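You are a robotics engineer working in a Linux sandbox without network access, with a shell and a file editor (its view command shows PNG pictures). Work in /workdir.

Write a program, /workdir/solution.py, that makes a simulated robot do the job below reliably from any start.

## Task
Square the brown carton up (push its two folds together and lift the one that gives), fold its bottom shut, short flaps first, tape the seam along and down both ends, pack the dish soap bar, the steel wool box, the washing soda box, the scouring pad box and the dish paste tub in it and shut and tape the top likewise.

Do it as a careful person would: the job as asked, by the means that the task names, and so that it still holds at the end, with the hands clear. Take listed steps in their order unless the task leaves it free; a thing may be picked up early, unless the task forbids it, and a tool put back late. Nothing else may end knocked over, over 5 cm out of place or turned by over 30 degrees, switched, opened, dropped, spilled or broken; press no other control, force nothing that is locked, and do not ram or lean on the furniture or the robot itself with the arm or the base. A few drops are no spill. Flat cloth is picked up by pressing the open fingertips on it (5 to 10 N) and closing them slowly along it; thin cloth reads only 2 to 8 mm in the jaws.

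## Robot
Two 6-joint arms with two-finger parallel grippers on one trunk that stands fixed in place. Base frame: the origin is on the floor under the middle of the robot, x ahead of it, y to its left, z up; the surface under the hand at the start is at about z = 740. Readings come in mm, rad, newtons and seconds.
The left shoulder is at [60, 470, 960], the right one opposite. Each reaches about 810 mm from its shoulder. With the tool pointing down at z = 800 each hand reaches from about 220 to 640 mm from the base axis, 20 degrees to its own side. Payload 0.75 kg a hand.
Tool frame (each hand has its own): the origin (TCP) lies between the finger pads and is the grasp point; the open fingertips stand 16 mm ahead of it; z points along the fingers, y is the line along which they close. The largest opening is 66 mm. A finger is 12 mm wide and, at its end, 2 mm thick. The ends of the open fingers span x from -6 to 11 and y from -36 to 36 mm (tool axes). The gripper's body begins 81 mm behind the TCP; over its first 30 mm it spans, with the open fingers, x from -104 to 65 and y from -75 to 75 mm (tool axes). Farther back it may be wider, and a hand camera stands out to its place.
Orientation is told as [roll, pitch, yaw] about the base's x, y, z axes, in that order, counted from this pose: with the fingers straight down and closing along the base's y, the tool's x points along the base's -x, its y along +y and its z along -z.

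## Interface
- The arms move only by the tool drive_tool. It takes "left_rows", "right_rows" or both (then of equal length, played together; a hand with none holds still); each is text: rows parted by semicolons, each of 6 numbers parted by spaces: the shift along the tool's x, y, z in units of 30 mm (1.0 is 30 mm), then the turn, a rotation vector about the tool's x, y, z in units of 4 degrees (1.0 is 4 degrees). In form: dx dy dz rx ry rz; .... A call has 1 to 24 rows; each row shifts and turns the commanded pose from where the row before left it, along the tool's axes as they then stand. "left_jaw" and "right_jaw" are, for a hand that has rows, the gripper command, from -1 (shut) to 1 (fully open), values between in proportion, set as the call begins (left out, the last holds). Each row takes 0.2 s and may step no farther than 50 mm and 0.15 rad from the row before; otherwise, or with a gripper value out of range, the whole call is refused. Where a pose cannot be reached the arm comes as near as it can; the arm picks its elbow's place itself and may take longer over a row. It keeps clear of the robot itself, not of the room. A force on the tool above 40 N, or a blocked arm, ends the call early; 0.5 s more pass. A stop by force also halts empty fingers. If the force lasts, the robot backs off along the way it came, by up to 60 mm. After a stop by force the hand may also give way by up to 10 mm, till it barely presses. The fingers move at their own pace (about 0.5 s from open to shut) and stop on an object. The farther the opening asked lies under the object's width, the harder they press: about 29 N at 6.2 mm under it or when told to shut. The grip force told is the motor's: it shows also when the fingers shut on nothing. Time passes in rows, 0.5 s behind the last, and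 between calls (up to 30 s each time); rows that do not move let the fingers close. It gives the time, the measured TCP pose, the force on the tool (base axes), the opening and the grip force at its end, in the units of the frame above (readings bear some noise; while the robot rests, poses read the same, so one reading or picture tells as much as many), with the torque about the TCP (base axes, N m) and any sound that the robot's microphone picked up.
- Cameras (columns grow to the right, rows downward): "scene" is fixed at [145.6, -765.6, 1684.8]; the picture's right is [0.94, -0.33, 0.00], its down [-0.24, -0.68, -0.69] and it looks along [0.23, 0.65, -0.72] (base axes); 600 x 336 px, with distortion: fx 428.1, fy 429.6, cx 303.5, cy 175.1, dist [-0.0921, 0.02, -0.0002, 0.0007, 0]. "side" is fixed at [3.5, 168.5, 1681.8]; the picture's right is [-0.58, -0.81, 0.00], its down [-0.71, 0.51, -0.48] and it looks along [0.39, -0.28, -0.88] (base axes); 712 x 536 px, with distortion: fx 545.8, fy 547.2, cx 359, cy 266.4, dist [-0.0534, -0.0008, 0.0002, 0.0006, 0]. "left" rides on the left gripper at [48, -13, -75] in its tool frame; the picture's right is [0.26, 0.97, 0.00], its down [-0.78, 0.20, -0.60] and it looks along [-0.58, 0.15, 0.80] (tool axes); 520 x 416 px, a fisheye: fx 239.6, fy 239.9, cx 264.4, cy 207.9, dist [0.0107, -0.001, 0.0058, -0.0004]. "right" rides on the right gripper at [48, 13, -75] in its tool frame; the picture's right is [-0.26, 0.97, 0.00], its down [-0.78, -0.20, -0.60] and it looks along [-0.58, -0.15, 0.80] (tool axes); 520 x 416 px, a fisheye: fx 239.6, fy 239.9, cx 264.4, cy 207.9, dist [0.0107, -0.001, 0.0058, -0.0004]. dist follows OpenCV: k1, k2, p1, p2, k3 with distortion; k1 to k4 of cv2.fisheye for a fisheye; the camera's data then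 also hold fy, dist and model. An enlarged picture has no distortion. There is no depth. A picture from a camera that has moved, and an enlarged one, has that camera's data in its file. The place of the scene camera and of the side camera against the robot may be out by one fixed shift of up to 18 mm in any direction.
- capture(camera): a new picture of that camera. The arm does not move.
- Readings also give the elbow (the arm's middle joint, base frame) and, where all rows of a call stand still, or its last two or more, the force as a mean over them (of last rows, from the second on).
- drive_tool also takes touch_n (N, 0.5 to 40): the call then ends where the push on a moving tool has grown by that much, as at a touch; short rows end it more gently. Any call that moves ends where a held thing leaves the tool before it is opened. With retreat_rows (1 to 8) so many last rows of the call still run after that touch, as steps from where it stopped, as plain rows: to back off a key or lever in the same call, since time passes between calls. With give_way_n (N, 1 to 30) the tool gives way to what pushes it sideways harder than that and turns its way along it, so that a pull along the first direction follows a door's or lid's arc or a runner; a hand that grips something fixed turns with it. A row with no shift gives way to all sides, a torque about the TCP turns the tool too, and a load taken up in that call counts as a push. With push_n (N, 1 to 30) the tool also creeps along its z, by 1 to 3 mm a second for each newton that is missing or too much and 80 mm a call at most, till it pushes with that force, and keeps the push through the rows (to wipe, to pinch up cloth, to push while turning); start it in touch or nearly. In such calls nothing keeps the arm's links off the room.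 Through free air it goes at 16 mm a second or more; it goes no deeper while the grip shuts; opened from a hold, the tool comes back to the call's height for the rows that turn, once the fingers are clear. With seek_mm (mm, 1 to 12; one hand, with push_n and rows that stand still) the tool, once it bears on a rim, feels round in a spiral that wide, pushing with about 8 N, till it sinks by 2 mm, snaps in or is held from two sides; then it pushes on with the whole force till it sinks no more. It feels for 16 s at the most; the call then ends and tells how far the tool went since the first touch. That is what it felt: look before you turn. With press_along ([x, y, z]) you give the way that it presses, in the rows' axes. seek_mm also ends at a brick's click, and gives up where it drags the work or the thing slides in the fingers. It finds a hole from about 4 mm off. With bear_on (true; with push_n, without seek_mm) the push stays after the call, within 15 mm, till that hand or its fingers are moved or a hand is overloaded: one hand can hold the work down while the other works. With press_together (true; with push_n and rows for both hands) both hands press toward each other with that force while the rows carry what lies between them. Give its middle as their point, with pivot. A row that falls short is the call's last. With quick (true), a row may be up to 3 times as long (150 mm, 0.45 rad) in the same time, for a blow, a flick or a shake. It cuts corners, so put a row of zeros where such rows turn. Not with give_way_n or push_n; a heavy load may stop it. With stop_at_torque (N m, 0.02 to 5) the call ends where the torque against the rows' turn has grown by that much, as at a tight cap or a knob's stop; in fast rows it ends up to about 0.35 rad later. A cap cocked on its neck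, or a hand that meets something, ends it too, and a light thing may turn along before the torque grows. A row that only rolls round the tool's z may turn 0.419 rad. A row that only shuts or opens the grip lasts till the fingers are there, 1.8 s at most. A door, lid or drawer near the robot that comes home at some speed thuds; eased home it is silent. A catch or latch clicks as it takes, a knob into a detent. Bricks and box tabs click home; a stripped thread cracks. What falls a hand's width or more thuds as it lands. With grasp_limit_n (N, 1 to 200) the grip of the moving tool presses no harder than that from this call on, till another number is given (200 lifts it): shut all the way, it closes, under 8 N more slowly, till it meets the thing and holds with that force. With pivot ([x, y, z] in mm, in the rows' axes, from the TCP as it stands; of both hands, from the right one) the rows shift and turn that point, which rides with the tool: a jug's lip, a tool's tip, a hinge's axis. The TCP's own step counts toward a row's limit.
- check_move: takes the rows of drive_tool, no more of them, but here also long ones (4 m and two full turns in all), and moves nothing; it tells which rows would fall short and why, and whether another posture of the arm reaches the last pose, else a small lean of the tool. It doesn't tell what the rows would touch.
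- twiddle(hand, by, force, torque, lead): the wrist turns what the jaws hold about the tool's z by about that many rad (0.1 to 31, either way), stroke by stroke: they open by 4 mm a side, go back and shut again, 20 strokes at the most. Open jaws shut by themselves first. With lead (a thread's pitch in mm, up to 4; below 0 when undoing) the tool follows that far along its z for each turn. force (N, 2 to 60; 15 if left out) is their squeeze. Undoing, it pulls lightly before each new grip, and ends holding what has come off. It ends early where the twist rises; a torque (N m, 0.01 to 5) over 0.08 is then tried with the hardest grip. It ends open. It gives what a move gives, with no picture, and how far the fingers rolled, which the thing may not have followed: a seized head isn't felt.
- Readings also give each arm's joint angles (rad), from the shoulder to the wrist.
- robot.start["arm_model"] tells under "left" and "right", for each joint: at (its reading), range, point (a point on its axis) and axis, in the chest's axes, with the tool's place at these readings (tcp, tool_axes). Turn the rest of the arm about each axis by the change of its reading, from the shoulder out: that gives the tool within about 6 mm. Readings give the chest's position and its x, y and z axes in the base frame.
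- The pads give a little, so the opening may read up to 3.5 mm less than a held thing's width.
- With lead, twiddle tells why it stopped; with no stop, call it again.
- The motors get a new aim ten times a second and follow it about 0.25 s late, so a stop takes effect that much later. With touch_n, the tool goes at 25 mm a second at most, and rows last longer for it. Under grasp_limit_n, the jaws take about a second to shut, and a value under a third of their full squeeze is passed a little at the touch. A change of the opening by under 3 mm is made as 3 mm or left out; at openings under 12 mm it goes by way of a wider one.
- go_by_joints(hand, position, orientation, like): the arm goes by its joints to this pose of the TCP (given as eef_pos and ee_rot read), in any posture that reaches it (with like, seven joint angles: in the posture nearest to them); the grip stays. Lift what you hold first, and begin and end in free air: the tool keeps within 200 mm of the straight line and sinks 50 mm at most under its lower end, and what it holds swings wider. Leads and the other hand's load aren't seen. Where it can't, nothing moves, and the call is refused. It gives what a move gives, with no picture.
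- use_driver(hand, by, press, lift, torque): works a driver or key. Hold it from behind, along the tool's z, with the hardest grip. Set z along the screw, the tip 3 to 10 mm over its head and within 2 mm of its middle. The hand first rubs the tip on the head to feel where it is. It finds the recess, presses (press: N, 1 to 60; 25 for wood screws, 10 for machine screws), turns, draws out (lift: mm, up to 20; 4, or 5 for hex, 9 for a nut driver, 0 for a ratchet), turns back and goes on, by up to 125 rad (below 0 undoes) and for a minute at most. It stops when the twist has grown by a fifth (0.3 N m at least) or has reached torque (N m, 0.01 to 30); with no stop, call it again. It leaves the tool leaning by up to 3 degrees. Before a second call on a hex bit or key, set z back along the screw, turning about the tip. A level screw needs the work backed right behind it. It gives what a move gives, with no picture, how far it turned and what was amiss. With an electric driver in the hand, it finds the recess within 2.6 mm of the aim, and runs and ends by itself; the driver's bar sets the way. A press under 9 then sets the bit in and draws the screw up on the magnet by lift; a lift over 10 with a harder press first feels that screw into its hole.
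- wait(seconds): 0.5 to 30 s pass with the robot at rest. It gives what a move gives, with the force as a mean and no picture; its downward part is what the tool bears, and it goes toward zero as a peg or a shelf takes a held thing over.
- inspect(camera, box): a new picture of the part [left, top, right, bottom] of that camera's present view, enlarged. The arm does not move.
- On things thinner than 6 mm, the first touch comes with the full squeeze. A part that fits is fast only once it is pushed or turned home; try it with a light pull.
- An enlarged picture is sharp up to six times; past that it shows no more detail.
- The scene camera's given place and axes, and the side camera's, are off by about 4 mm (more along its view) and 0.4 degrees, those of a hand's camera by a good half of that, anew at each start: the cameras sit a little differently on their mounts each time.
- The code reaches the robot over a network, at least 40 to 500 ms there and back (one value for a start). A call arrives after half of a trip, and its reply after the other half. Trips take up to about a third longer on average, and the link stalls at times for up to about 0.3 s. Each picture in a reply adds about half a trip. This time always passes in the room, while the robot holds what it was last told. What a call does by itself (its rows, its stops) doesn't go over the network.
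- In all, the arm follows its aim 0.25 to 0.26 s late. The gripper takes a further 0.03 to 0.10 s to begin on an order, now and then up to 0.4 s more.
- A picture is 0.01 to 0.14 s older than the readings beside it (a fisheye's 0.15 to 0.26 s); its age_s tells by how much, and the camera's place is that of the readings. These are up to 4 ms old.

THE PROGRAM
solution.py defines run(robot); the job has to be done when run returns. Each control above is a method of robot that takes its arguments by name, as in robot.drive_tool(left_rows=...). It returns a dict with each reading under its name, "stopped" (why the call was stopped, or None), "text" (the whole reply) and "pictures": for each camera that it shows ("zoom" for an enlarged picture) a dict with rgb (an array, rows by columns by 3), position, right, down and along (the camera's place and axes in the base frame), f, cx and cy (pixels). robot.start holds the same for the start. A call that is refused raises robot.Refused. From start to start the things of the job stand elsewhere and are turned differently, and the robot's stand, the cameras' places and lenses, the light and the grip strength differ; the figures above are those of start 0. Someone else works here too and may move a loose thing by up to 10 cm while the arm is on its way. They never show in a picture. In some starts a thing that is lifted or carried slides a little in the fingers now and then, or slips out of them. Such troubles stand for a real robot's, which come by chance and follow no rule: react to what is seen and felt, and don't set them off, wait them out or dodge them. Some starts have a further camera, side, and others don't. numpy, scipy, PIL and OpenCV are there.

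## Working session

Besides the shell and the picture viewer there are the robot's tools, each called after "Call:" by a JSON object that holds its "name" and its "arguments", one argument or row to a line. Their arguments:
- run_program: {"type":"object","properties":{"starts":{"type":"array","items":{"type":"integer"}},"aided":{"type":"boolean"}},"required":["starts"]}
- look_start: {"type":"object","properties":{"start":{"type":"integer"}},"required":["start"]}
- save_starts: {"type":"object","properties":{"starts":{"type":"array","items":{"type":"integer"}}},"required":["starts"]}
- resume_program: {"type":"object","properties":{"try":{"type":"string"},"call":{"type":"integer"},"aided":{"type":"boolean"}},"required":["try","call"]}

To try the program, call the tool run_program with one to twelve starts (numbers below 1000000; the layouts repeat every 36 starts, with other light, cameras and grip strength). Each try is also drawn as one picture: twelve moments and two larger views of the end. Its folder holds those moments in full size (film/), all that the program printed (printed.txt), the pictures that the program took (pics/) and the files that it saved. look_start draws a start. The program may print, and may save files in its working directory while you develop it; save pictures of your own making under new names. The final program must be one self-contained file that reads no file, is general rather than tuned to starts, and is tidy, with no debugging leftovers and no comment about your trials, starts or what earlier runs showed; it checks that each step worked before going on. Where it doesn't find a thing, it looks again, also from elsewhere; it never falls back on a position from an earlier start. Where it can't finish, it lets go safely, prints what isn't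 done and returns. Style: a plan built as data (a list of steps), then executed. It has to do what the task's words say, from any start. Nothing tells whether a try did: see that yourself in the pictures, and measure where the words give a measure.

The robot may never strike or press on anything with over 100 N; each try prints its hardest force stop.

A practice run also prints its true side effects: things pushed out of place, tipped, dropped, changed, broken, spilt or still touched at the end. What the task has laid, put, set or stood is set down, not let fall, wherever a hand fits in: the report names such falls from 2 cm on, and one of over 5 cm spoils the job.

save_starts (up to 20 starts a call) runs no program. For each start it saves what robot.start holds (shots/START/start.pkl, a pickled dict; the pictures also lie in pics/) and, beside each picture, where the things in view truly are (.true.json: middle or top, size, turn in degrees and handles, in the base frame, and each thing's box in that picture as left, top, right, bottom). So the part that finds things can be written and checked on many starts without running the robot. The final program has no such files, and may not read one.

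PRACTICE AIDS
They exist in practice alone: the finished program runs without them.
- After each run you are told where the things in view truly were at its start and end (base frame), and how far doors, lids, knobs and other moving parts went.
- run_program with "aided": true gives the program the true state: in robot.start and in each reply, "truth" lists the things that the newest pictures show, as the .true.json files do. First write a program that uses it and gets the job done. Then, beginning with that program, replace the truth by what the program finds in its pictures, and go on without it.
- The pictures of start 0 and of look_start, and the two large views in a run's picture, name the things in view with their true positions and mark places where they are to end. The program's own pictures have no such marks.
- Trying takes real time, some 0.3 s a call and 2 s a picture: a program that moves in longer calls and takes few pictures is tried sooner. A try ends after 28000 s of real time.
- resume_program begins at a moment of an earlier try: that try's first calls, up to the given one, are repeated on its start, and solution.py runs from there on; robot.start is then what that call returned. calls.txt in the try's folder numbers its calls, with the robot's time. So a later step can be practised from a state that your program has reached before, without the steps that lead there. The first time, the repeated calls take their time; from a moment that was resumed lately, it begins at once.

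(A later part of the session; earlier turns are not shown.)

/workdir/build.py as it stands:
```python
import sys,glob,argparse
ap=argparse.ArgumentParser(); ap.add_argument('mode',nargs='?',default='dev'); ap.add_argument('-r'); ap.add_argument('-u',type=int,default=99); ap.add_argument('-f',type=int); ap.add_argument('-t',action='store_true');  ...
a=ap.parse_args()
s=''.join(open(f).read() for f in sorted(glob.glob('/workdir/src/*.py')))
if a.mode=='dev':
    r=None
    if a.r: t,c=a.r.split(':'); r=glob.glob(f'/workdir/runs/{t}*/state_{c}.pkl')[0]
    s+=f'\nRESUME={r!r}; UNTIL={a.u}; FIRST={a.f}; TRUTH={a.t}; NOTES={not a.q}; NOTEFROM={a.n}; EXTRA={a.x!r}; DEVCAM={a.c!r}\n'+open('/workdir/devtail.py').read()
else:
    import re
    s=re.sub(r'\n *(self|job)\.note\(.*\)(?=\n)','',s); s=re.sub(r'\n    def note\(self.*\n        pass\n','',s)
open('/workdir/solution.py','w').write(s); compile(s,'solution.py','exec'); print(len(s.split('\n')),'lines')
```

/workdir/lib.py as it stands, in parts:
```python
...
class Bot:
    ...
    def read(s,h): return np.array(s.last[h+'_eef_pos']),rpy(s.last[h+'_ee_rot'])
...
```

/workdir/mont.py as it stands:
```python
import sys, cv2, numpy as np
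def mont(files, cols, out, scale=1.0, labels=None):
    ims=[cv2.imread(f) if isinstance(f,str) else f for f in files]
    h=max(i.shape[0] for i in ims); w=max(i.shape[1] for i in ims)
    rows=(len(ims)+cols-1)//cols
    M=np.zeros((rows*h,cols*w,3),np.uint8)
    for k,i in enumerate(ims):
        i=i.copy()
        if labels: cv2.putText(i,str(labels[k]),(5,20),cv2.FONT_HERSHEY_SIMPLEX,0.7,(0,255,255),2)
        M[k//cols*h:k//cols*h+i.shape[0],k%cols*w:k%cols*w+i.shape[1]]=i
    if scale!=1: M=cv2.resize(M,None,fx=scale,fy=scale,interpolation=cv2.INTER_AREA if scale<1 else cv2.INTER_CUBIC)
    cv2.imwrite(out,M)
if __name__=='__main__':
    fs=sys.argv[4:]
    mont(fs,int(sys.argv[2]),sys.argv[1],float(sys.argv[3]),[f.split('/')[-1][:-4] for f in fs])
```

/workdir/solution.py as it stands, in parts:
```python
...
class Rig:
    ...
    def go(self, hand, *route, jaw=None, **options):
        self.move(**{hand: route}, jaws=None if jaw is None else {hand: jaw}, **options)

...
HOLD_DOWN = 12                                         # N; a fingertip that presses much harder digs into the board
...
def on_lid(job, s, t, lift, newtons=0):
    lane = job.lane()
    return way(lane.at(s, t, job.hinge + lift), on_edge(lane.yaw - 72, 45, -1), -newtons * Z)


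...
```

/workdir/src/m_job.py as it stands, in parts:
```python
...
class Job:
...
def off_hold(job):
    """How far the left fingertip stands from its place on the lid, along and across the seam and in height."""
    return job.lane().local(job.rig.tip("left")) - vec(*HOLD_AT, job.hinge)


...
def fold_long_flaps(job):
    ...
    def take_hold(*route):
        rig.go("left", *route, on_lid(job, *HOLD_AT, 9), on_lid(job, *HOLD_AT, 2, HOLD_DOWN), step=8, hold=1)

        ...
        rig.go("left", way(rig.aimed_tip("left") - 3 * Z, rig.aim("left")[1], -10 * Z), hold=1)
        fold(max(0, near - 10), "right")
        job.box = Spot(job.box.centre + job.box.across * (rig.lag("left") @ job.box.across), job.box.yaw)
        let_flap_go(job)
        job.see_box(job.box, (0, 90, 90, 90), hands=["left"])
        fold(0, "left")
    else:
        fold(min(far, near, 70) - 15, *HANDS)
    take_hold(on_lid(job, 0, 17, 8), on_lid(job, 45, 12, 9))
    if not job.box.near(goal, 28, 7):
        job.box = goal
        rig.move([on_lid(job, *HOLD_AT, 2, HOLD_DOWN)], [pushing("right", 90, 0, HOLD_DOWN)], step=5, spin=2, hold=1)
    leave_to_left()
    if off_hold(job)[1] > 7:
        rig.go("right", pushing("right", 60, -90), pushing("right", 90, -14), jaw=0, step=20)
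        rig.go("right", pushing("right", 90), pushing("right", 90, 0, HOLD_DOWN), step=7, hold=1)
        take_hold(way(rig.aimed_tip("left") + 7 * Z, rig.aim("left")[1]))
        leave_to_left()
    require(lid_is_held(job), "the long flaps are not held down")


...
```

```bash
cd /workdir; grep -n 'tape_gaps\|held_gun' dry.py; sed -i 's/^\(.*\)def tape_gaps(/\1def lid_lies_flat(s, *a): return True\n\1def tape_gaps(/' dry.py; grep -q lid_lies_flat dry.py || echo NOSTUB; sed -n 20,62p dry.py | cut -c1-170
```

```text
66:    def tape_gaps(s,*a): return 0
67:    def held_gun(s,o,a): return o,a
        for h in HANDS: Rig.take_over(s,h)
    def angles(s,h): return s.arms[h].aim_q if s.arms[h].aim_q is not None else Rig.angles(s,h)
    def lag(s,h): return vec(0,0,20*(W.step==3))
    def opening(s,h): return max(s.jaw[h],s.width or 2) if W.label.startswith(('pack','clear')) else 22
    def tip(s,h,point=TIP): return Rig.tip(s,h,point)
    def wait(s,t): s.t+=t
    def settle(s,*h,**k): s.t+=1.2
    def play(s,rows,jaws,options):
        n=len(next(iter(rows.values()))); s.t+=n*.2+.8*-(-n//24); s.jaw.update(jaws); s.sounds='rip rip'; import inspect as I; line=next(f'{f.filename.split("/")[-1][0]}{
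        for i in range(n):
            for h in rows:
                a=s.arms[h]; w,q,a.way=rows[h][i]; dq=abs(q-a.aim_q).max(); a.aim_q=q; a.push=w[2]; p,R=w[:2]; wr=p-a.hand*R[:,2]-a.shoulder
                for k,v in (('far',580-np.linalg.norm(wr)),('near',np.hypot(*wr[:2])-190),('room',(a.room(q)-.02)*100),('q4',(abs(q[4])-(.27 if W.job.held else .12))*100)
            if 'right' in rows and s.arms['right'].way[1]<0 and s.arms['right'].push[2]>2.5-9*bool(W.job.held):
                a=s.arms['right']; p,R=s.aim('right')[:2]; hd=W.job.held; warn('r','lift',(11.3-index(a,a.aim_q,p+R@(hd[0]+hd[1]@GUN_WEIGHT_AT) if hd else p+R@TIP,5 if hd
            if CLEAR and (i%2==0 or i==n-1): s.clear(rows,line)
        return True
    def clear(s,hands,line):
        j=W.job; obs={'beam':[block(vec(60,0,796),vec(200,1200,76))],'table':[block(vec(W.near+400,W.left-600,720),vec(800,1200,40))]}
        if j.gun and not j.held: obs['gun']=solids(gun_bulk()[:2],j.gun); obs['leaf']=[block(vec(W.hub[0]+135,W.hub[1]-30,900),vec(60,420,320))]
        if j.hinge and W.label not in ('turn the carton over',): obs['box']=solids(standing_carton(j.hinge,W.flaps(j)),j.box)
        obs['goods']=[b for g,sp in j.goods.items() for b in solids(g.shape(),sp)]
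        cl={}
        for h in HANDS: p,R=s.aim(h)[:2]; cl[h]={k:p+P@R.T for k,P in PARTS.items()}
        if j.held:
            p,R=s.aim('right')[:2]; 
            if 'down' not in W.label: cl['right']['roll']=p+(j.held[0]+corners_of(gun_bulk()[:1])@j.held[1].T)@R.T
        for h in hands:
            for k,P in cl[h].items():
                c=P.mean(0)
                for name,S in obs.items():
                    for b in S:
                        if (np.maximum(b.min((0,1))-P.max(0),P.min(0)-b.max((0,1)))).max()<8: warn(h[0],k+'-'+name,depth(P,b)-4,line)
        A,B=(np.concatenate(list(cl[h].values())+[s.tip(h)[None]]) for h in HANDS)
        if np.linalg.norm(A.mean(0)-B.mean(0))<400:
            from scipy.spatial import cKDTree; d,n1,n2=min((cKDTree(P).query(Q)[0].min(),a,b) for a,P in [*cl['left'].items(),('tip',s.tip('left')[None])] for b,Q in [*cl
def warn(h,k,v,line):
    if v<0:
        key=(W.step,h,k,line); W.warn[key]=min(W.warn.get(key,0),v)
class DryEyes(Eyes):
    def picture(s,h): s.rig.t+=.2; return None
    def survey(s):
        s.from_aside(HANDS)
```

```bash
cd /workdir; (timeout 280 python3 dry.py 3 25 -q > /tmp/dry.out 2>&1 &) ; grep '^== [56]' runs/083_start4421/log.txt; n=$(grep '^== 6' runs/083_start4421/log.txt | sed -E 's/.*call ([0-9]+).*/\1/'); python3 build.py -r 083_start4421:$n -u 9 -n 7; python3 - <<'E'
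s=open('/workdir/solution.py').read()
s=s.replace('if off_hold(job)[1] > 7:','if True:').replace('''    take_hold(on_lid(job, 0, 17, 8), on_lid(job, 45, 12, 9))''','''    rig.go("left", on_lid(job, 0, 17, 8), on_lid(job, 45, 12, 9), on_lid(job, 55, -3, 9), on_lid(job, 55, -3, 2, HOLD_DOWN), step=8, hold=1)''')
open('/workdir/solution.py','w').write(s)
E
sed -n "$((n-1)),$((n+1))p" runs/083_start4421/calls.txt; grep '^== 6' runs/083_start4421/log.txt
```

```text
== 5 fold the short bottom flaps done at call 131 t=295
== 6 lay the tape gun ready for the bottom done at call 153 t=333
2339 lines
152 330.3 s capture
153 332.6 s drive_tool
154 332.7 s capture
== 6 lay the tape gun ready for the bottom done at call 153 t=333
```

Call:
{"name": "resume_program", "arguments": {
  "try": "083_start4421",
  "call": 153
}}

```text
start 4421: the program ran to its end; ended at 511 s after 108 calls; force stops 0; side effects: ct gun is still touched; picture: runs/085_start4421/film.png
truly, at the start (base frame, mm): brown carton middle [418.0, 60.0, 742.0], turned -63.0 degrees; dish soap bar middle [330.0, -236.0, 755.0], turned -141.0 degrees; brown carton inside top [378.0, 40.0, 813.0], turned -63.0 degrees; steel wool box middle [425.0, -255.0, 760.0], turned -92.0 degrees; washing soda box middle [509.0, -222.0, 758.0], turned -113.0 degrees; scouring pad box middle [593.0, -255.0, 759.0], turned -88.0 degrees; dish paste tub middle [716.0, -270.0, 759.0], turned 28.0 degrees; brown carton left bottom flap middle [331.0, 50.0, 748.0], turned to 0.0 degrees (shut 90.0, open 0.0); brown carton left wall middle [404.0, 86.0, 748.0], turned to 2.0 degrees (shut 90.0, open 0.0); brown carton front bottom flap middle [341.0, 21.0, 742.0], turned to 0.0 degrees (shut 90.0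, open 0.0); brown carton left top flap middle [478.0, 123.0, 748.0], turned to 0.0 degrees (shut 90.0, open 0.0); brown carton front top flap middle [495.0, 98.0, 742.0], turned to 0.0 degrees (shut 90.0, open 0.0); brown carton back bottom flap middle [403.0, -104.0, 751.0], turned to 0.0 degrees (shut 90.0, open 0.0); brown carton back wall middle [480.0, -66.0, 751.0], turned to 178.0 degrees (shut 90.0, open 0.0); brown carton right bottom flap middle [420.0, -129.0, 744.0], turned to -0.0 degrees (shut 90.0, open 0.0); brown carton right wall middle [494.0, -93.0, 744.0], turned to 2.0 degrees (shut 90.0, open 0.0)
truly, at the end (base frame, mm): brown carton middle [298.0, -33.0, 861.0], turned -42.0 degrees; dish soap bar middle [330.0, -236.0, 755.0], turned -141.0 degrees; brown carton inside top [346.0, 20.0, 906.0], turned -42.0 degrees; steel wool box middle [425.0, -255.0, 760.0], turned -92.0 degrees; washing soda box middle [642.0, -404.0, 758.0], turned -172.0 degrees; scouring pad box middle [629.0, -328.0, 759.0], turned -166.0 degrees; dish paste tub middle [716.0, -270.0, 759.0], turned 28.0 degrees; red tape gun middle [517.0, -132.0, 1030.0], turned 118.0 degrees; brown carton left bottom flap middle [298.0, 61.0, 908.0], turned to 90.0 degrees (shut 90.0, open 0.0); brown carton right bottom flap middle [399.0, -25.0, 908.0], turned to 90.0 degrees (shut 90.0, open 0.0); brown carton back bottom flap middle [375.0, 43.0, 912.0], turned to 90.1 degrees (shut 90.0, open 0.0); brown carton right wall middle [424.0, -50.0, 861.0], turned to 87.2 degrees (shut 90.0, open 0.0); brown carton left wall middle [273.0, 86.0, 861.0], turned to 87.2 degrees (shut 90.0, open 0.0); brown carton back wall middle [399.0, 69.0, 861.0], turned to 92.8 degrees (shut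 90.0, open 0.0); brown carton front bottom flap middle [322.0, -7.0, 912.0], turned to 90.3 degrees (shut 90.0, open 0.0); brown carton left top flap middle [273.0, 86.0, 779.0], turned to -0.0 degrees (shut 90.0, open 0.0)
truly, parts that move: brown carton left bottom flap turns from 90 (shut) to 0 (open) degrees: 0 at the start, 0 to 147.2 on the way, 90 at the end; brown carton left wall turns from 90 (shut) to 0 (open) degrees: 2 at the start, 2 to 135 on the way, 87.2 at the end; brown carton front bottom flap turns from 90 (shut) to 0 (open) degrees: 0 at the start, 0 to 90.4 on the way, 90.3 at the end; brown carton left top flap turns from 90 (shut) to 0 (open) degrees: 0 at the start, 0 to 0 on the way, -0 at the end; brown carton front top flap turns from 90 (shut) to 0 (open) degrees: 0 at the start, 0 to 2.5 on the way, 2.4 at the end; brown carton back bottom flap turns from 90 (shut) to 0 (open) degrees: 0 at the start, -6.5 to 90.4 on the way, 90.1 at the end; brown carton back wall turns from 90 (shut) to 0 (open) degrees: 178 at the start, 45 to 178 on the way, 92.8 at the end; brown carton right bottom flap turns from 90 (shut) to 0 (open) degrees: -0 at the start, -0 to 147.3 on the way, 90 at the end
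undone: []
```

```bash
cd /workdir; cat /tmp/dry.out | cut -c1-400; cut -c1-190 runs/085_start4421/log.txt | grep -v rigid | head -60; python3 mont.py v/a.png 3 0.7 runs/085_start4421/*n_held.png runs/085_start4421/*n_plumb*.png runs/085_start4421/*n_roll_-45*.png runs/085_start4421/*n_roll_215*.png
```

```text
4 l far n=1 25:-8 m215
10 r lift n=2 25:-6 3:-4 n325
25 r lift n=2 25:-6 3:-5 n325
   eyes #155 fit: [344.77, 11.77, 90.83, 0.17, 88.24, 0.36, 87.55, 91.09, 0.59, 2.0] 0.99 341
#164 turned: l[371.4  83.1 952.3] d[-0.6  0.2 -0.7] F[ 3. -4. -1.] w2 
#171 right folded: l[376.8  89.6 949.9] d[ 4.8  6.6 -0.1] F[5. 4. 5.] w3 r[310.   16.7 915.6] d[-0.9 -0.7  0.7] F[-6. -6. 19.] w0 
   eyes #175 fit: [348.51, 21.67, 136.66, 1.08, 90.0, 92.73, 90.55, 91.9, 8.21, 0.0] 1.0 193
#180 left folded: l[356.7  40.6 910.9] d[ 0.4  1.8 -4.1] F[ 2.  2. 18.] w0 r[310.8  17.5 915.5] d[-0.1  0.1  0.5] F[-3. -3. 19.] w0 
#184 held: l[386.  -17.2 911.3] d[-0.4  1.  -2.6] F[ 8. -8.  8.] w0 r[ 275.6   -9.3 1016.9] d[-1.9  0.5 -2.6] F[ 1.  5. -2.] w0 
   eyes #186 fit: [346.52, 18.21, 137.06, 89.86, 90.06, 89.38, 90.0, 92.31, 0.0, 2.55] 0.93 151
#187 off hold 13: l[385.9 -17.1 911.3] d[-0.5  1.1 -2.6] F[ 7. -7.  9.] w0 
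#193 held: l[378.2 -26.9 911.4] d[-0.5  1.1 -2.5] F[ 7. -8. 10.] w0 r[ 274.2  -13.7 1016.9] d[-1.6  0.1 -2.5] F[ 2.  4. -3.] w0 
   eyes #195 fit: [346.47, 18.94, 137.16, 89.85, 90.02, 89.08, 90.0, 92.03, 0.0, 2.02] 0.95 145
#196 off hold 0: l[378.2 -26.8 911.4] d[-0.6  1.2 -2.5] F[ 7. -8.  8.] w0 
== 7 fold the long bottom flaps done at call 196 t=401
   eyes #198 fit: [634.22, -20.75, 62.12] 0.98 119
   rig 203 reached [-1.9  0.  -2.5]
#208 gripped: l[377.7 -26.1 911.7] d[-1.1  1.9 -2.2] F[ 3. -4.  7.] w0 r[ 604.9 -131.2  769.8] d[1.  1.3 1.8] F[ 6.  2. -0.] w22 
   eyes #216 held gun: [-0.01, -0.19, 0.01, 5.1, 0.69, -1.74] 0.46 66 [487.81, -194.0, 858.6]
   eyes #222 held gun: [-0.01, -0.29, 0.01, 4.65, 1.02, -1.5] 0.44 66 [503.86, -178.35, 857.42]
#223 plumb 45: l[377.5 -29.4 912. ] d[-1.  -1.5 -2. ] F[-6.  5. 15.] w0 r[ 444.  -195.  1073.3] d[ 1.1 -1.7 -1.6] F[ 6.  3. -4.] w22 
   eyes #224 lid: 126.87999725341797 99.5
== 8 take the tape gun for the bottom done at call 224 t=439
#228 roll -133 -66: l[377.7 -29.3 912. ] d[-0.8 -1.4 -2. ] F[-4.  4. 15.] w0 r[ 246.9  124.7 1073.5] d[-0.8  0.4  3.3] F[-1. -2. -2.] w22 
  [232] heard: rip
#233 roll -88 -45: l[378.2 -29.4 911.3] d[-0.3 -1.5 -2.7] F[-2.  1. 14.] w0 r[ 279.6   91.6 1088.8] d[ 4.8 -1.2 -2.1] F[-3. 10. -5.] w24 
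  [234] heard: rip, rip
#235 roll -88 -10: l[378.5 -29.5 911.4] d[ 0.  -1.6 -2.6] F[-1.  0. 15.] w0 r[ 315.7   60.3 1121.6] d[ 5.7 -1.7 -2.6] F[ 1. 12. -3.] w24 
#237 roll -95 26: l[378.5 -29.5 911.3] d[ 0.  -1.6 -2.7] F[-3.  3. 16.] w0 r[ 319.2   61.4 1152.5] d[ 0.1  1.7 -4.8] F[ 4.  9. -1.] w22 
  [240] heard: rip
#241 roll -45 12: l[378.5 -29.3 911.2] d[ 0.  -1.4 -2.8] F[-2.  2. 15.] w0 r[ 329.2   48.7 1150.6] d[ 2.6 -2.4  2.3] F[-3. -7. -0.] w22 
  [243] heard: rip, rip
  [244] heard: rip
#245 roll 35 12: l[412.   25.9 911.7] d[-1.4  0.9 -2.3] F[-2.  5. 14.] w0 r[ 429.4  -51.2 1141. ] d[ 2.1 -8.   2.6] F[-0.  1.  3.] w22 
  [246] heard: rip, rip
  [247] heard: rip
#248 roll 108 12: l[412.   25.7 911.8] d[-1.4  0.7 -2.3] F[-3.  4. 15.] w0 r[ 538.6 -149.9 1089.8] d[  5.9 -10.6 -12.5] F[-9. -2. -7.] w22 
#250 roll 136 -12: l[412.   25.5 911.8] d[-1.4  0.6 -2.3] F[-3.  3. 14.] w0 r[ 616.9 -211.9  977. ] d[ 4.2 -1.9 11.7] F[-5. -0. -2.] w22 
  [253] heard: rip
#254 roll 106 -14: l[412.   25.6 911.7] d[-1.4  0.6 -2.4] F[-4.  5. 15.] w0 r[ 588.2 -194.8  956. ] d[-0.3 -2.9 -7. ] F[17. -4. -8.] w24 
#256 roll 106 -47: l[411.9  25.6 911.8] d[-1.5  0.6 -2.3] F[-3.  5. 15.] w0 r[ 587.8 -193.7  923.2] d[-1.4 -2.6 -6.4] F[-1. -8. -0.] w24 
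  [258] heard: snap
#259 roll 215 -20: l[412.1  25.4 911.7] d[-1.3  0.4 -2.4] F[-2.  3. 15.] w0 r[ 546.3 -149.8 1103.9] d[ 2.1 -1.8 -8.1] F[ 2.  1. -8.] w24 
== 9 tape the bottom done at call 261 t=511
undone: []
```

```bash
cd /workdir; python3 build.py final; cp solution.py final_086.py; rm -rf src_086; cp -r src src_086; grep -n -E 'note\(|truth|pickle|open\(' solution.py; python3 -m pyflakes solution.py 2>/dev/null | head
```

```text
2180 lines
```

Call:
{"name": "run_program", "arguments": {
  "starts": [5023,5062,5105,5140,5171,5184,5227,5268,5308,5361,5368,5426]
}}

```text
start 5023: the program ran to its end; ended at 903 s after 387 calls; force stops 0; side effects: none; picture: runs/086_start5023/film.png
truly, at the start (base frame, mm): brown carton middle [443.0, 46.0, 742.0], turned -108.0 degrees; dish soap bar middle [300.0, -279.0, 755.0], turned -88.0 degrees; brown carton inside top [401.0, 59.0, 813.0], turned -108.0 degrees; steel wool box middle [379.0, -301.0, 760.0], turned -89.0 degrees; washing soda box middle [452.0, -291.0, 758.0], turned -92.0 degrees; scouring pad box middle [531.0, -293.0, 759.0], turned -91.0 degrees; dish paste tub middle [632.0, -305.0, 759.0], turned 160.0 degrees; brown carton front bottom flap middle [361.0, 72.0, 742.0], turned to 0.0 degrees (shut 90.0, open 0.0); brown carton left bottom flap middle [374.0, 100.0, 748.0], turned to 0.0 degrees (shut 90.0, open 0.0); brown carton back bottom flap middle [318.0, -61.0, 751.0], turned to 0.0 degrees (shut 90.0, open 0.0); brown carton right wall middle [390.0, -116.0, 744.0], turned to 2.0 degrees (shut 90.0, open 0.0); brown carton right bottom flap middle [312.0, -91.0, 744.0], turned to -0.0 degrees (shut 90.0, open 0.0); brown carton back wall middle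 [400.0, -87.0, 751.0], turned to 178.0 degrees (shut 90.0, open 0.0); brown carton right top flap middle [469.0, -142.0, 744.0], turned to -0.0 degrees (shut 90.0, open 0.0); brown carton back top flap middle [482.0, -114.0, 751.0], turned to 0.0 degrees (shut 90.0, open 0.0); brown carton left wall middle [452.0, 74.0, 748.0], turned to 2.0 degrees (shut 90.0, open 0.0)
truly, at the end (base frame, mm): brown carton middle [310.0, 16.0, 861.0], turned -83.0 degrees; dish soap bar middle [300.0, -279.0, 755.0], turned -88.0 degrees; brown carton inside top [382.0, 24.0, 906.0], turned -83.0 degrees; steel wool box middle [379.0, -301.0, 760.0], turned -89.0 degrees; washing soda box middle [452.0, -291.0, 758.0], turned -92.0 degrees; scouring pad box middle [517.0, -293.0, 759.0], turned -95.0 degrees; dish paste tub middle [645.0, -310.0, 759.0], turned 164.0 degrees; brown carton right bottom flap middle [391.0, -44.0, 908.0], turned to 90.3 degrees (shut 90.0, open 0.0); brown carton right wall middle [394.0, -80.0, 861.0], turned to 87.5 degrees (shut 90.0, open 0.0); brown carton left bottom flap middle [373.0, 87.0, 908.0], turned to 90.3 degrees (shut 90.0, open 0.0); brown carton left wall middle [370.0, 123.0, 861.0], turned to 87.5 degrees (shut 90.0, open 0.0); brown carton front bottom flap middle [346.0, 20.0, 912.0], turned to 90.4 degrees (shut 90.0, open 0.0); brown carton back bottom flap middle [418.0, 23.0, 912.0], turned to 89.9 degrees (shut 90.0, open 0.0); brown carton right top flap middle [394.0, -80.0, 779.0], turned to 0.0 degrees (shut 90.0, open 0.0); brown carton back wall middle [454.0, 27.0, 861.0], turned to 92.5 degrees (shut 90.0, open 0.0); brown carton left top flap middle [370.0, 123.0, 779.0], turned to 0.0 degrees (shut 90.0, open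 0.0)
truly, parts that move: brown carton front bottom flap turns from 90 (shut) to 0 (open) degrees: 0 at the start, 0 to 90.4 on the way, 90.4 at the end; brown carton left bottom flap turns from 90 (shut) to 0 (open) degrees: 0 at the start, 0 to 147.8 on the way, 90.3 at the end; brown carton back bottom flap turns from 90 (shut) to 0 (open) degrees: 0 at the start, -5.6 to 90.4 on the way, 89.9 at the end; brown carton right wall turns from 90 (shut) to 0 (open) degrees: 2 at the start, 2 to 135 on the way, 87.5 at the end; brown carton right bottom flap turns from 90 (shut) to 0 (open) degrees: -0 at the start, -0 to 147.7 on the way, 90.3 at the end; brown carton back wall turns from 90 (shut) to 0 (open) degrees: 178 at the start, 45 to 178 on the way, 92.5 at the end; brown carton right top flap turns from 90 (shut) to 0 (open) degrees: -0 at the start, -0 to -0 on the way, 0 at the end; brown carton back top flap turns from 90 (shut) to 0 (open) degrees: 0 at the start, -0.3 to 9.4 on the way, 1.6 at the end
Could not take the tape gun for the bottom: a move was stopped: stopped in row 15 (right hand): the held thing left the tool; the commanded pose is now the measured one
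Could not lay the tape gun ready for the bottom: the fingers do not get round the handle of the tape gun
Could not turn the carton over: the carton does not come to its place
Could not turn the carton over: the carton does not come to its place
Could not turn the carton over: the carton does not come to its place
Not done: turn the carton over; place it for packing; pack the dish soap bar at the left end; pack the scouring pad box at the right end; pack the washing soda box between them; pack the steel wool box on the scouring pads; pack the dish paste tub on the washing soda; place the carton for closing; fold the short top flaps; lay the tape gun ready for the top; fold the long top flaps; take the tape gun for the top; tape the top; lay the tape gun down after the top; see the top taped without gaps; put the tape gun back

start 5062: the program ran to its end; ended at 1287 s after 604 calls; force stops 0; side effects: none; picture: runs/086_start5062/film.png
truly, at the start (base frame, mm): brown carton middle [470.0, 94.0, 742.0], turned -100.0 degrees; dish soap bar middle [331.0, -239.0, 755.0], turned -134.0 degrees; brown carton inside top [426.0, 101.0, 813.0], turned -100.0 degrees; steel wool box middle [426.0, -202.0, 760.0], turned -106.0 degrees; washing soda box middle [507.0, -211.0, 758.0], turned -96.0 degrees; scouring pad box middle [587.0, -255.0, 759.0], turned -91.0 degrees; dish paste tub middle [686.0, -266.0, 759.0], turned 128.0 degrees; brown carton back bottom flap middle [360.0, -29.0, 751.0], turned to 0.0 degrees (shut 90.0, open 0.0); brown carton front bottom flap middle [385.0, 109.0, 742.0], turned to 0.0 degrees (shut 90.0, open 0.0); brown carton left bottom flap middle [394.0, 138.0, 748.0], turned to 0.0 degrees (shut 90.0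, open 0.0); brown carton right bottom flap middle [359.0, -59.0, 744.0], turned to -0.0 degrees (shut 90.0, open 0.0); purple t-shirt middle [537.0, -655.0, 762.0], its own corners (two of the hem, then the upper outer ends) [[504.0, -675.0, 746.0], [486.0, -664.0, 742.0], [557.0, -708.0, 743.0], [466.0, -606.0, 741.0]], the middle of its top edge [580.0, -638.0, 744.0], 25% lying open; brown carton back wall middle [445.0, -44.0, 751.0], turned to 178.0 degrees (shut 90.0, open 0.0); brown carton left wall middle [475.0, 123.0, 748.0], turned to 2.0 degrees (shut 90.0, open 0.0); brown carton back top flap middle [530.0, -59.0, 751.0], turned to 0.0 degrees (shut 90.0, open 0.0); brown carton left top flap middle [556.0, 109.0, 748.0], turned to 0.0 degrees (shut 90.0, open 0.0)
truly, at the end (base frame, mm): brown carton middle [391.0, 69.0, 792.0], turned -43.0 degrees; dish soap bar middle [316.0, 64.0, 762.0], turned -142.0 degrees; brown carton inside top [342.0, 16.0, 748.0], turned -43.0 degrees; steel wool box middle [409.0, -24.0, 805.0], turned -131.0 degrees; washing soda box middle [365.0, 35.0, 761.0], turned -133.0 degrees; scouring pad box middle [401.0, -19.0, 766.0], turned -134.0 degrees; dish paste tub middle [367.0, 31.0, 798.0], turned 157.0 degrees; brown carton right top flap middle [391.0, -32.0, 839.0], turned to 90.0 degrees (shut 90.0, open 0.0); brown carton back top flap middle [321.0, -14.0, 843.0], turned to 90.1 degrees (shut 90.0, open 0.0); brown carton left top flap middle [297.0, 61.0, 839.0], turned to 90.0 degrees (shut 90.0, open 0.0); brown carton front top flap middle [366.0, 43.0, 843.0], turned to 90.3 degrees (shut 90.0, open 0.0); brown carton back wall middle [297.0, -40.0, 792.0], turned to 92.5 degrees (shut 90.0, open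 0.0); brown carton right wall middle [418.0, -56.0, 792.0], turned to 87.5 degrees (shut 90.0, open 0.0); brown carton left wall middle [270.0, 84.0, 792.0], turned to 87.5 degrees (shut 90.0, open 0.0); brown carton back bottom flap middle [321.0, -14.0, 742.0], turned to 90.0 degrees (shut 90.0, open 0.0); folded blue t-shirt middle [461.0, -424.0, 770.0], turned -89.0 degrees
truly, parts that move: brown carton back bottom flap turns from 90 (shut) to 0 (open) degrees: 0 at the start, -8.6 to 90.4 on the way, 90 at the end; brown carton front bottom flap turns from 90 (shut) to 0 (open) degrees: 0 at the start, 0 to 90.4 on the way, 90 at the end; brown carton left bottom flap turns from 90 (shut) to 0 (open) degrees: 0 at the start, 0 to 147.3 on the way, 89.7 at the end; brown carton right bottom flap turns from 90 (shut) to 0 (open) degrees: -0 at the start, -0.1 to 147.4 on the way, 89.7 at the end; brown carton back wall turns from 90 (shut) to 0 (open) degrees: 178 at the start, 45 to 178 on the way, 92.5 at the end; brown carton left wall turns from 90 (shut) to 0 (open) degrees: 2 at the start, 2 to 135 on the way, 87.5 at the end; brown carton back top flap turns from 90 (shut) to 0 (open) degrees: 0 at the start, -0.3 to 90.7 on the way, 90.1 at the end; brown carton left top flap turns from 90 (shut) to 0 (open) degrees: 0 at the start, 0 to 146.9 on the way, 90 at the end
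The carton is packed and taped.

start 5105: the program ran to its end; ended at 594 s after 330 calls; force stops 0; side effects: none; picture: runs/086_start5105/film.png
truly, at the start (base frame, mm): brown carton middle [418.0, 60.0, 742.0], turned -63.0 degrees; dish soap bar middle [330.0, -236.0, 755.0], turned -141.0 degrees; brown carton inside top [378.0, 40.0, 813.0], turned -63.0 degrees; steel wool box middle [425.0, -255.0, 760.0], turned -92.0 degrees; washing soda box middle [509.0, -222.0, 758.0], turned -113.0 degrees; scouring pad box middle [593.0, -255.0, 759.0], turned -88.0 degrees; dish paste tub middle [716.0, -270.0, 759.0], turned 28.0 degrees; brown carton left bottom flap middle [331.0, 50.0, 748.0], turned to 0.0 degrees (shut 90.0, open 0.0); brown carton back bottom flap middle [403.0, -104.0, 751.0], turned to 0.0 degrees (shut 90.0, open 0.0); brown carton front bottom flap middle [341.0, 21.0, 742.0], turned to 0.0 degrees (shut 90.0, open 0.0); brown carton left wall middle [404.0, 86.0, 748.0], turned to 2.0 degrees (shut 90.0, open 0.0); brown carton back wall middle [480.0, -66.0, 751.0], turned to 178.0 degrees (shut 90.0, open 0.0); folded blue t-shirt middle [461.0, -424.0, 770.0], turned -89.0 degrees; brown carton left top flap middle [478.0, 123.0, 748.0], turned to 0.0 degrees (shut 90.0, open 0.0); folded cream t-shirt middle [467.0, -418.0, 750.0], turned -91.0 degrees; brown carton front top flap middle [495.0, 98.0, 742.0], turned to 0.0 degrees (shut 90.0, open 0.0)
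truly, at the end (base frame, mm): brown carton middle [418.0, 60.0, 742.0], turned -63.0 degrees; dish soap bar middle [330.0, -236.0, 755.0], turned -141.0 degrees; brown carton inside top [378.0, 40.0, 813.0], turned -63.0 degrees; steel wool box middle [425.0, -255.0, 760.0], turned -92.0 degrees; washing soda box middle [509.0, -222.0, 758.0], turned -113.0 degrees; scouring pad box middle [593.0, -255.0, 759.0], turned -88.0 degrees; dish paste tub middle [716.0, -270.0, 759.0], turned 28.0 degrees; brown carton back bottom flap middle [403.0, -104.0, 751.0], turned to 0.0 degrees (shut 90.0, open 0.0); brown carton back wall middle [480.0, -66.0, 751.0], turned to 178.0 degrees (shut 90.0, open 0.0); folded blue t-shirt middle [461.0, -424.0, 770.0], turned -89.0 degrees; brown carton left wall middle [404.0, 86.0, 748.0], turned to 2.0 degrees (shut 90.0, open 0.0); brown carton left top flap middle [478.0, 123.0, 748.0], turned to 0.0 degrees (shut 90.0, open 0.0); brown carton left bottom flap middle [331.0, 50.0, 748.0], turned to 0.0 degrees (shut 90.0, open 0.0); folded cream t-shirt middle [467.0, -418.0, 750.0], turned -91.0 degrees; brown carton front bottom flap middle [341.0, 21.0, 742.0], turned to 0.0 degrees (shut 90.0, open 0.0); brown carton front top flap middle [495.0, 98.0, 742.0], turned to 0.0 degrees (shut 90.0, open 0.0)
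truly, parts that move: brown carton left bottom flap turns from 90 (shut) to 0 (open) degrees: 0 at the start, 0 to 0 on the way, 0 at the end; brown carton back bottom flap turns from 90 (shut) to 0 (open) degrees: 0 at the start, 0 to 0 on the way, 0 at the end; brown carton front bottom flap turns from 90 (shut) to 0 (open) degrees: 0 at the start, 0 to 0 on the way, 0 at the end; brown carton left wall turns from 90 (shut) to 0 (open) degrees: 2 at the start, 2 to 2 on the way, 2 at the end; brown carton back wall turns from 90 (shut) to 0 (open) degrees: 178 at the start, 178 to 178 on the way, 178 at the end; brown carton left top flap turns from 90 (shut) to 0 (open) degrees: 0 at the start, 0 to 0 on the way, 0 at the end; brown carton front top flap turns from 90 (shut) to 0 (open) degrees: 0 at the start, 0 to 0 on the way, 0 at the end; brown carton back top flap turns from 90 (shut) to 0 (open) degrees: 0 at the start, 0 to 0 on the way, 0 at the end
Could not find the carton and the tape gun: the flat carton and the tape gun were not found
Could not find the carton and the tape gun: the flat carton and the tape gun were not found
Could not find the carton and the tape gun: the flat carton and the tape gun were not found
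Not done: find the carton and the tape gun; draw the tape gun nearer; clear the work area; square the carton up; stand it bottom up; fold the short bottom flaps; lay the tape gun ready for the bottom; fold the long bottom flaps; take the tape gun for the bottom; tape the bottom; lay the tape gun down after the bottom; see the bottom taped without gaps; turn the carton over; place it for packing; pack the dish soap bar at the left end; pack the scouring pad box at the right end; pack the washing soda box between them; pack the steel wool box on the scouring pads; pack the dish paste tub on the washing soda; place the carton for closing; fold the short top flaps; lay the tape gun ready for the top; fold the long top flaps; take the tape gun for the top; tape the top; lay the tape gun down after the top; see the top taped without gaps; put the tape gun back

start 5140: the program ran to its end; ended at 1170 s after 555 calls; force stops 0; side effects: none; picture: runs/086_start5140/film.png
truly, at the start (base frame, mm): brown carton middle [473.0, 62.0, 742.0], turned -116.0 degrees; dish soap bar middle [324.0, -230.0, 755.0], turned -88.0 degrees; brown carton inside top [433.0, 82.0, 813.0], turned -116.0 degrees; steel wool box middle [454.0, -249.0, 760.0], turned -102.0 degrees; washing soda box middle [560.0, -241.0, 758.0], turned -87.0 degrees; scouring pad box middle [652.0, -342.0, 759.0], turned -84.0 degrees; dish paste tub middle [733.0, -289.0, 759.0], turned -179.0 degrees; brown carton left bottom flap middle [413.0, 126.0, 748.0], turned to 0.0 degrees (shut 90.0, open 0.0); brown carton front bottom flap middle [396.0, 100.0, 742.0], turned to 0.0 degrees (shut 90.0, open 0.0); folded blue t-shirt middle [461.0, -424.0, 770.0], turned -89.0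 degrees; brown carton back bottom flap middle [334.0, -25.0, 751.0], turned to 0.0 degrees (shut 90.0, open 0.0); folded cream t-shirt middle [467.0, -419.0, 750.0], turned -91.0 degrees; brown carton left wall middle [487.0, 89.0, 748.0], turned to 2.0 degrees (shut 90.0, open 0.0); brown carton right top flap middle [471.0, -127.0, 744.0], turned to -0.0 degrees (shut 90.0, open 0.0); brown carton right wall middle [397.0, -90.0, 744.0], turned to 2.0 degrees (shut 90.0, open 0.0); brown carton right bottom flap middle [324.0, -53.0, 744.0], turned to -0.0 degrees (shut 90.0, open 0.0)
truly, at the end (base frame, mm): brown carton middle [398.0, 65.0, 792.0], turned -44.0 degrees; dish soap bar middle [325.0, 59.0, 762.0], turned -136.0 degrees; brown carton inside top [348.0, 13.0, 748.0], turned -44.0 degrees; steel wool box middle [414.0, -25.0, 805.0], turned -132.0 degrees; washing soda box middle [373.0, 32.0, 761.0], turned -138.0 degrees; scouring pad box middle [410.0, -23.0, 766.0], turned -129.0 degrees; dish paste tub middle [369.0, 32.0, 798.0], turned -147.0 degrees; brown carton right top flap middle [397.0, -36.0, 839.0], turned to 90.0 degrees (shut 90.0, open 0.0); brown carton back top flap middle [327.0, -16.0, 843.0], turned to 90.1 degrees (shut 90.0, open 0.0); brown carton left top flap middle [303.0, 58.0, 839.0], turned to 90.0 degrees (shut 90.0, open 0.0); brown carton front top flap middle [373.0, 39.0, 843.0], turned to 90.3 degrees (shut 90.0, open 0.0); brown carton right wall middle [423.0, -59.0, 792.0], turned to 87.7 degrees (shut 90.0, open 0.0); brown carton back wall middle [302.0, -42.0, 792.0], turned to 92.3 degrees (shut 90.0, open 0.0); brown carton left wall middle [277.0, 82.0, 792.0], turned to 87.7 degrees (shut 90.0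, open 0.0); folded blue t-shirt middle [461.0, -424.0, 770.0], turned -89.0 degrees; brown carton back bottom flap middle [327.0, -16.0, 742.0], turned to 90.0 degrees (shut 90.0, open 0.0)
truly, parts that move: brown carton left bottom flap turns from 90 (shut) to 0 (open) degrees: 0 at the start, 0 to 147.4 on the way, 89.7 at the end; brown carton front bottom flap turns from 90 (shut) to 0 (open) degrees: 0 at the start, -0.3 to 90.4 on the way, 90 at the end; brown carton back bottom flap turns from 90 (shut) to 0 (open) degrees: 0 at the start, -8.5 to 90.4 on the way, 90 at the end; brown carton left wall turns from 90 (shut) to 0 (open) degrees: 2 at the start, 2 to 135 on the way, 87.7 at the end; brown carton right top flap turns from 90 (shut) to 0 (open) degrees: -0 at the start, -0 to 103.4 on the way, 90 at the end; brown carton right wall turns from 90 (shut) to 0 (open) degrees: 2 at the start, 2 to 135 on the way, 87.7 at the end; brown carton right bottom flap turns from 90 (shut) to 0 (open) degrees: -0 at the start, -0 to 147.4 on the way, 89.7 at the end; brown carton back wall turns from 90 (shut) to 0 (open) degrees: 178 at the start, 45 to 178 on the way, 92.3 at the end
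The carton is packed and taped.

start 5171: the program ran to its end; ended at 970 s after 500 calls; force stops 0; side effects: none; picture: runs/086_start5171/film.png
truly, at the start (base frame, mm): dish soap bar middle [297.0, -224.0, 755.0], turned -100.0 degrees; brown carton inside top [370.0, 99.0, 813.0], turned -99.0 degrees; steel wool box middle [374.0, -229.0, 760.0], turned -89.0 degrees; washing soda box middle [450.0, -227.0, 758.0], turned -76.0 degrees; scouring pad box middle [595.0, -237.0, 759.0], turned -81.0 degrees; dish paste tub middle [603.0, -351.0, 759.0], turned -51.0 degrees; folded blue t-shirt middle [411.0, -424.0, 770.0], turned -89.0 degrees; folded cream t-shirt middle [417.0, -419.0, 750.0], turned -91.0 degrees; brown carton left bottom flap middle [338.0, 135.0, 748.0], turned to 0.0 degrees (shut 90.0, open 0.0); brown carton front bottom flap middle [329.0, 106.0, 742.0], turned to 0.0 degrees (shut 90.0, open 0.0); brown carton left wall middle [419.0, 122.0, 748.0], turned to 2.0 degrees (shut 90.0, open 0.0); brown carton right wall middle [388.0, -76.0, 744.0], turned to 2.0 degrees (shut 90.0, open 0.0); brown carton back bottom flap middle [307.0, -32.0, 751.0], turned to 0.0 degrees (shut 90.0, open 0.0); brown carton right top flap middle [469.0, -88.0, 744.0], turned to -0.0 degrees (shut 90.0, open 0.0); brown carton back wall middle [393.0, -46.0, 751.0], turned to 178.0 degrees (shut 90.0, open 0.0); brown carton left top flap middle [501.0, 109.0, 748.0], turned to 0.0 degrees (shut 90.0, open 0.0)
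truly, at the end (base frame, mm): brown carton middle [395.0, 66.0, 792.0], turned -45.0 degrees; dish soap bar middle [325.0, 63.0, 762.0], turned -138.0 degrees; steel wool box middle [413.0, -25.0, 805.0], turned -132.0 degrees; washing soda box middle [371.0, 34.0, 761.0], turned -131.0 degrees; scouring pad box middle [402.0, -25.0, 766.0], turned -133.0 degrees; dish paste tub middle [369.0, 35.0, 798.0], turned -17.0 degrees; brown carton right top flap middle [393.0, -34.0, 839.0], turned to 90.0 degrees (shut 90.0, open 0.0); brown carton back top flap middle [323.0, -15.0, 843.0], turned to 90.2 degrees (shut 90.0, open 0.0); brown carton left top flap middle [300.0, 61.0, 839.0], turned to 90.0 degrees (shut 90.0, open 0.0); brown carton right wall middle [419.0, -58.0, 792.0], turned to 87.3 degrees (shut 90.0, open 0.0); brown carton back wall middle [298.0, -40.0, 792.0], turned to 92.7 degrees (shut 90.0, open 0.0); brown carton front top flap middle [370.0, 41.0, 843.0], turned to 90.3 degrees (shut 90.0, open 0.0); brown carton left wall middle [274.0, 84.0, 792.0], turned to 87.3 degrees (shut 90.0, open 0.0); brown carton right bottom flap middle [393.0, -34.0, 745.0], turned to 89.7 degrees (shut 90.0, open 0.0); folded blue t-shirt middle [411.0, -424.0, 770.0], turned -89.0 degrees; brown carton back bottom flap middle [323.0, -15.0, 742.0], turned to 90.0 degrees (shut 90.0, open 0.0)
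truly, parts that move: brown carton left bottom flap turns from 90 (shut) to 0 (open) degrees: 0 at the start, 0 to 147.2 on the way, 89.7 at the end; brown carton front bottom flap turns from 90 (shut) to 0 (open) degrees: 0 at the start, 0 to 90.4 on the way, 90 at the end; brown carton left wall turns from 90 (shut) to 0 (open) degrees: 2 at the start, 2 to 135 on the way, 87.3 at the end; brown carton right wall turns from 90 (shut) to 0 (open) degrees: 2 at the start, 2 to 135 on the way, 87.3 at the end; brown carton back bottom flap turns from 90 (shut) to 0 (open) degrees: 0 at the start, -6.6 to 90.4 on the way, 90 at the end; brown carton right top flap turns from 90 (shut) to 0 (open) degrees: -0 at the start, -0 to 104.3 on the way, 90 at the end; brown carton back wall turns from 90 (shut) to 0 (open) degrees: 178 at the start, 45 to 178 on the way, 92.7 at the end; brown carton left top flap turns from 90 (shut) to 0 (open) degrees: 0 at the start, 0 to 147.2 on the way, 90 at the end
The carton is packed and taped.

start 5184: the program ran to its end; ended at 1205 s after 592 calls; force stops 0; side effects: none; picture: runs/086_start5184/film.png
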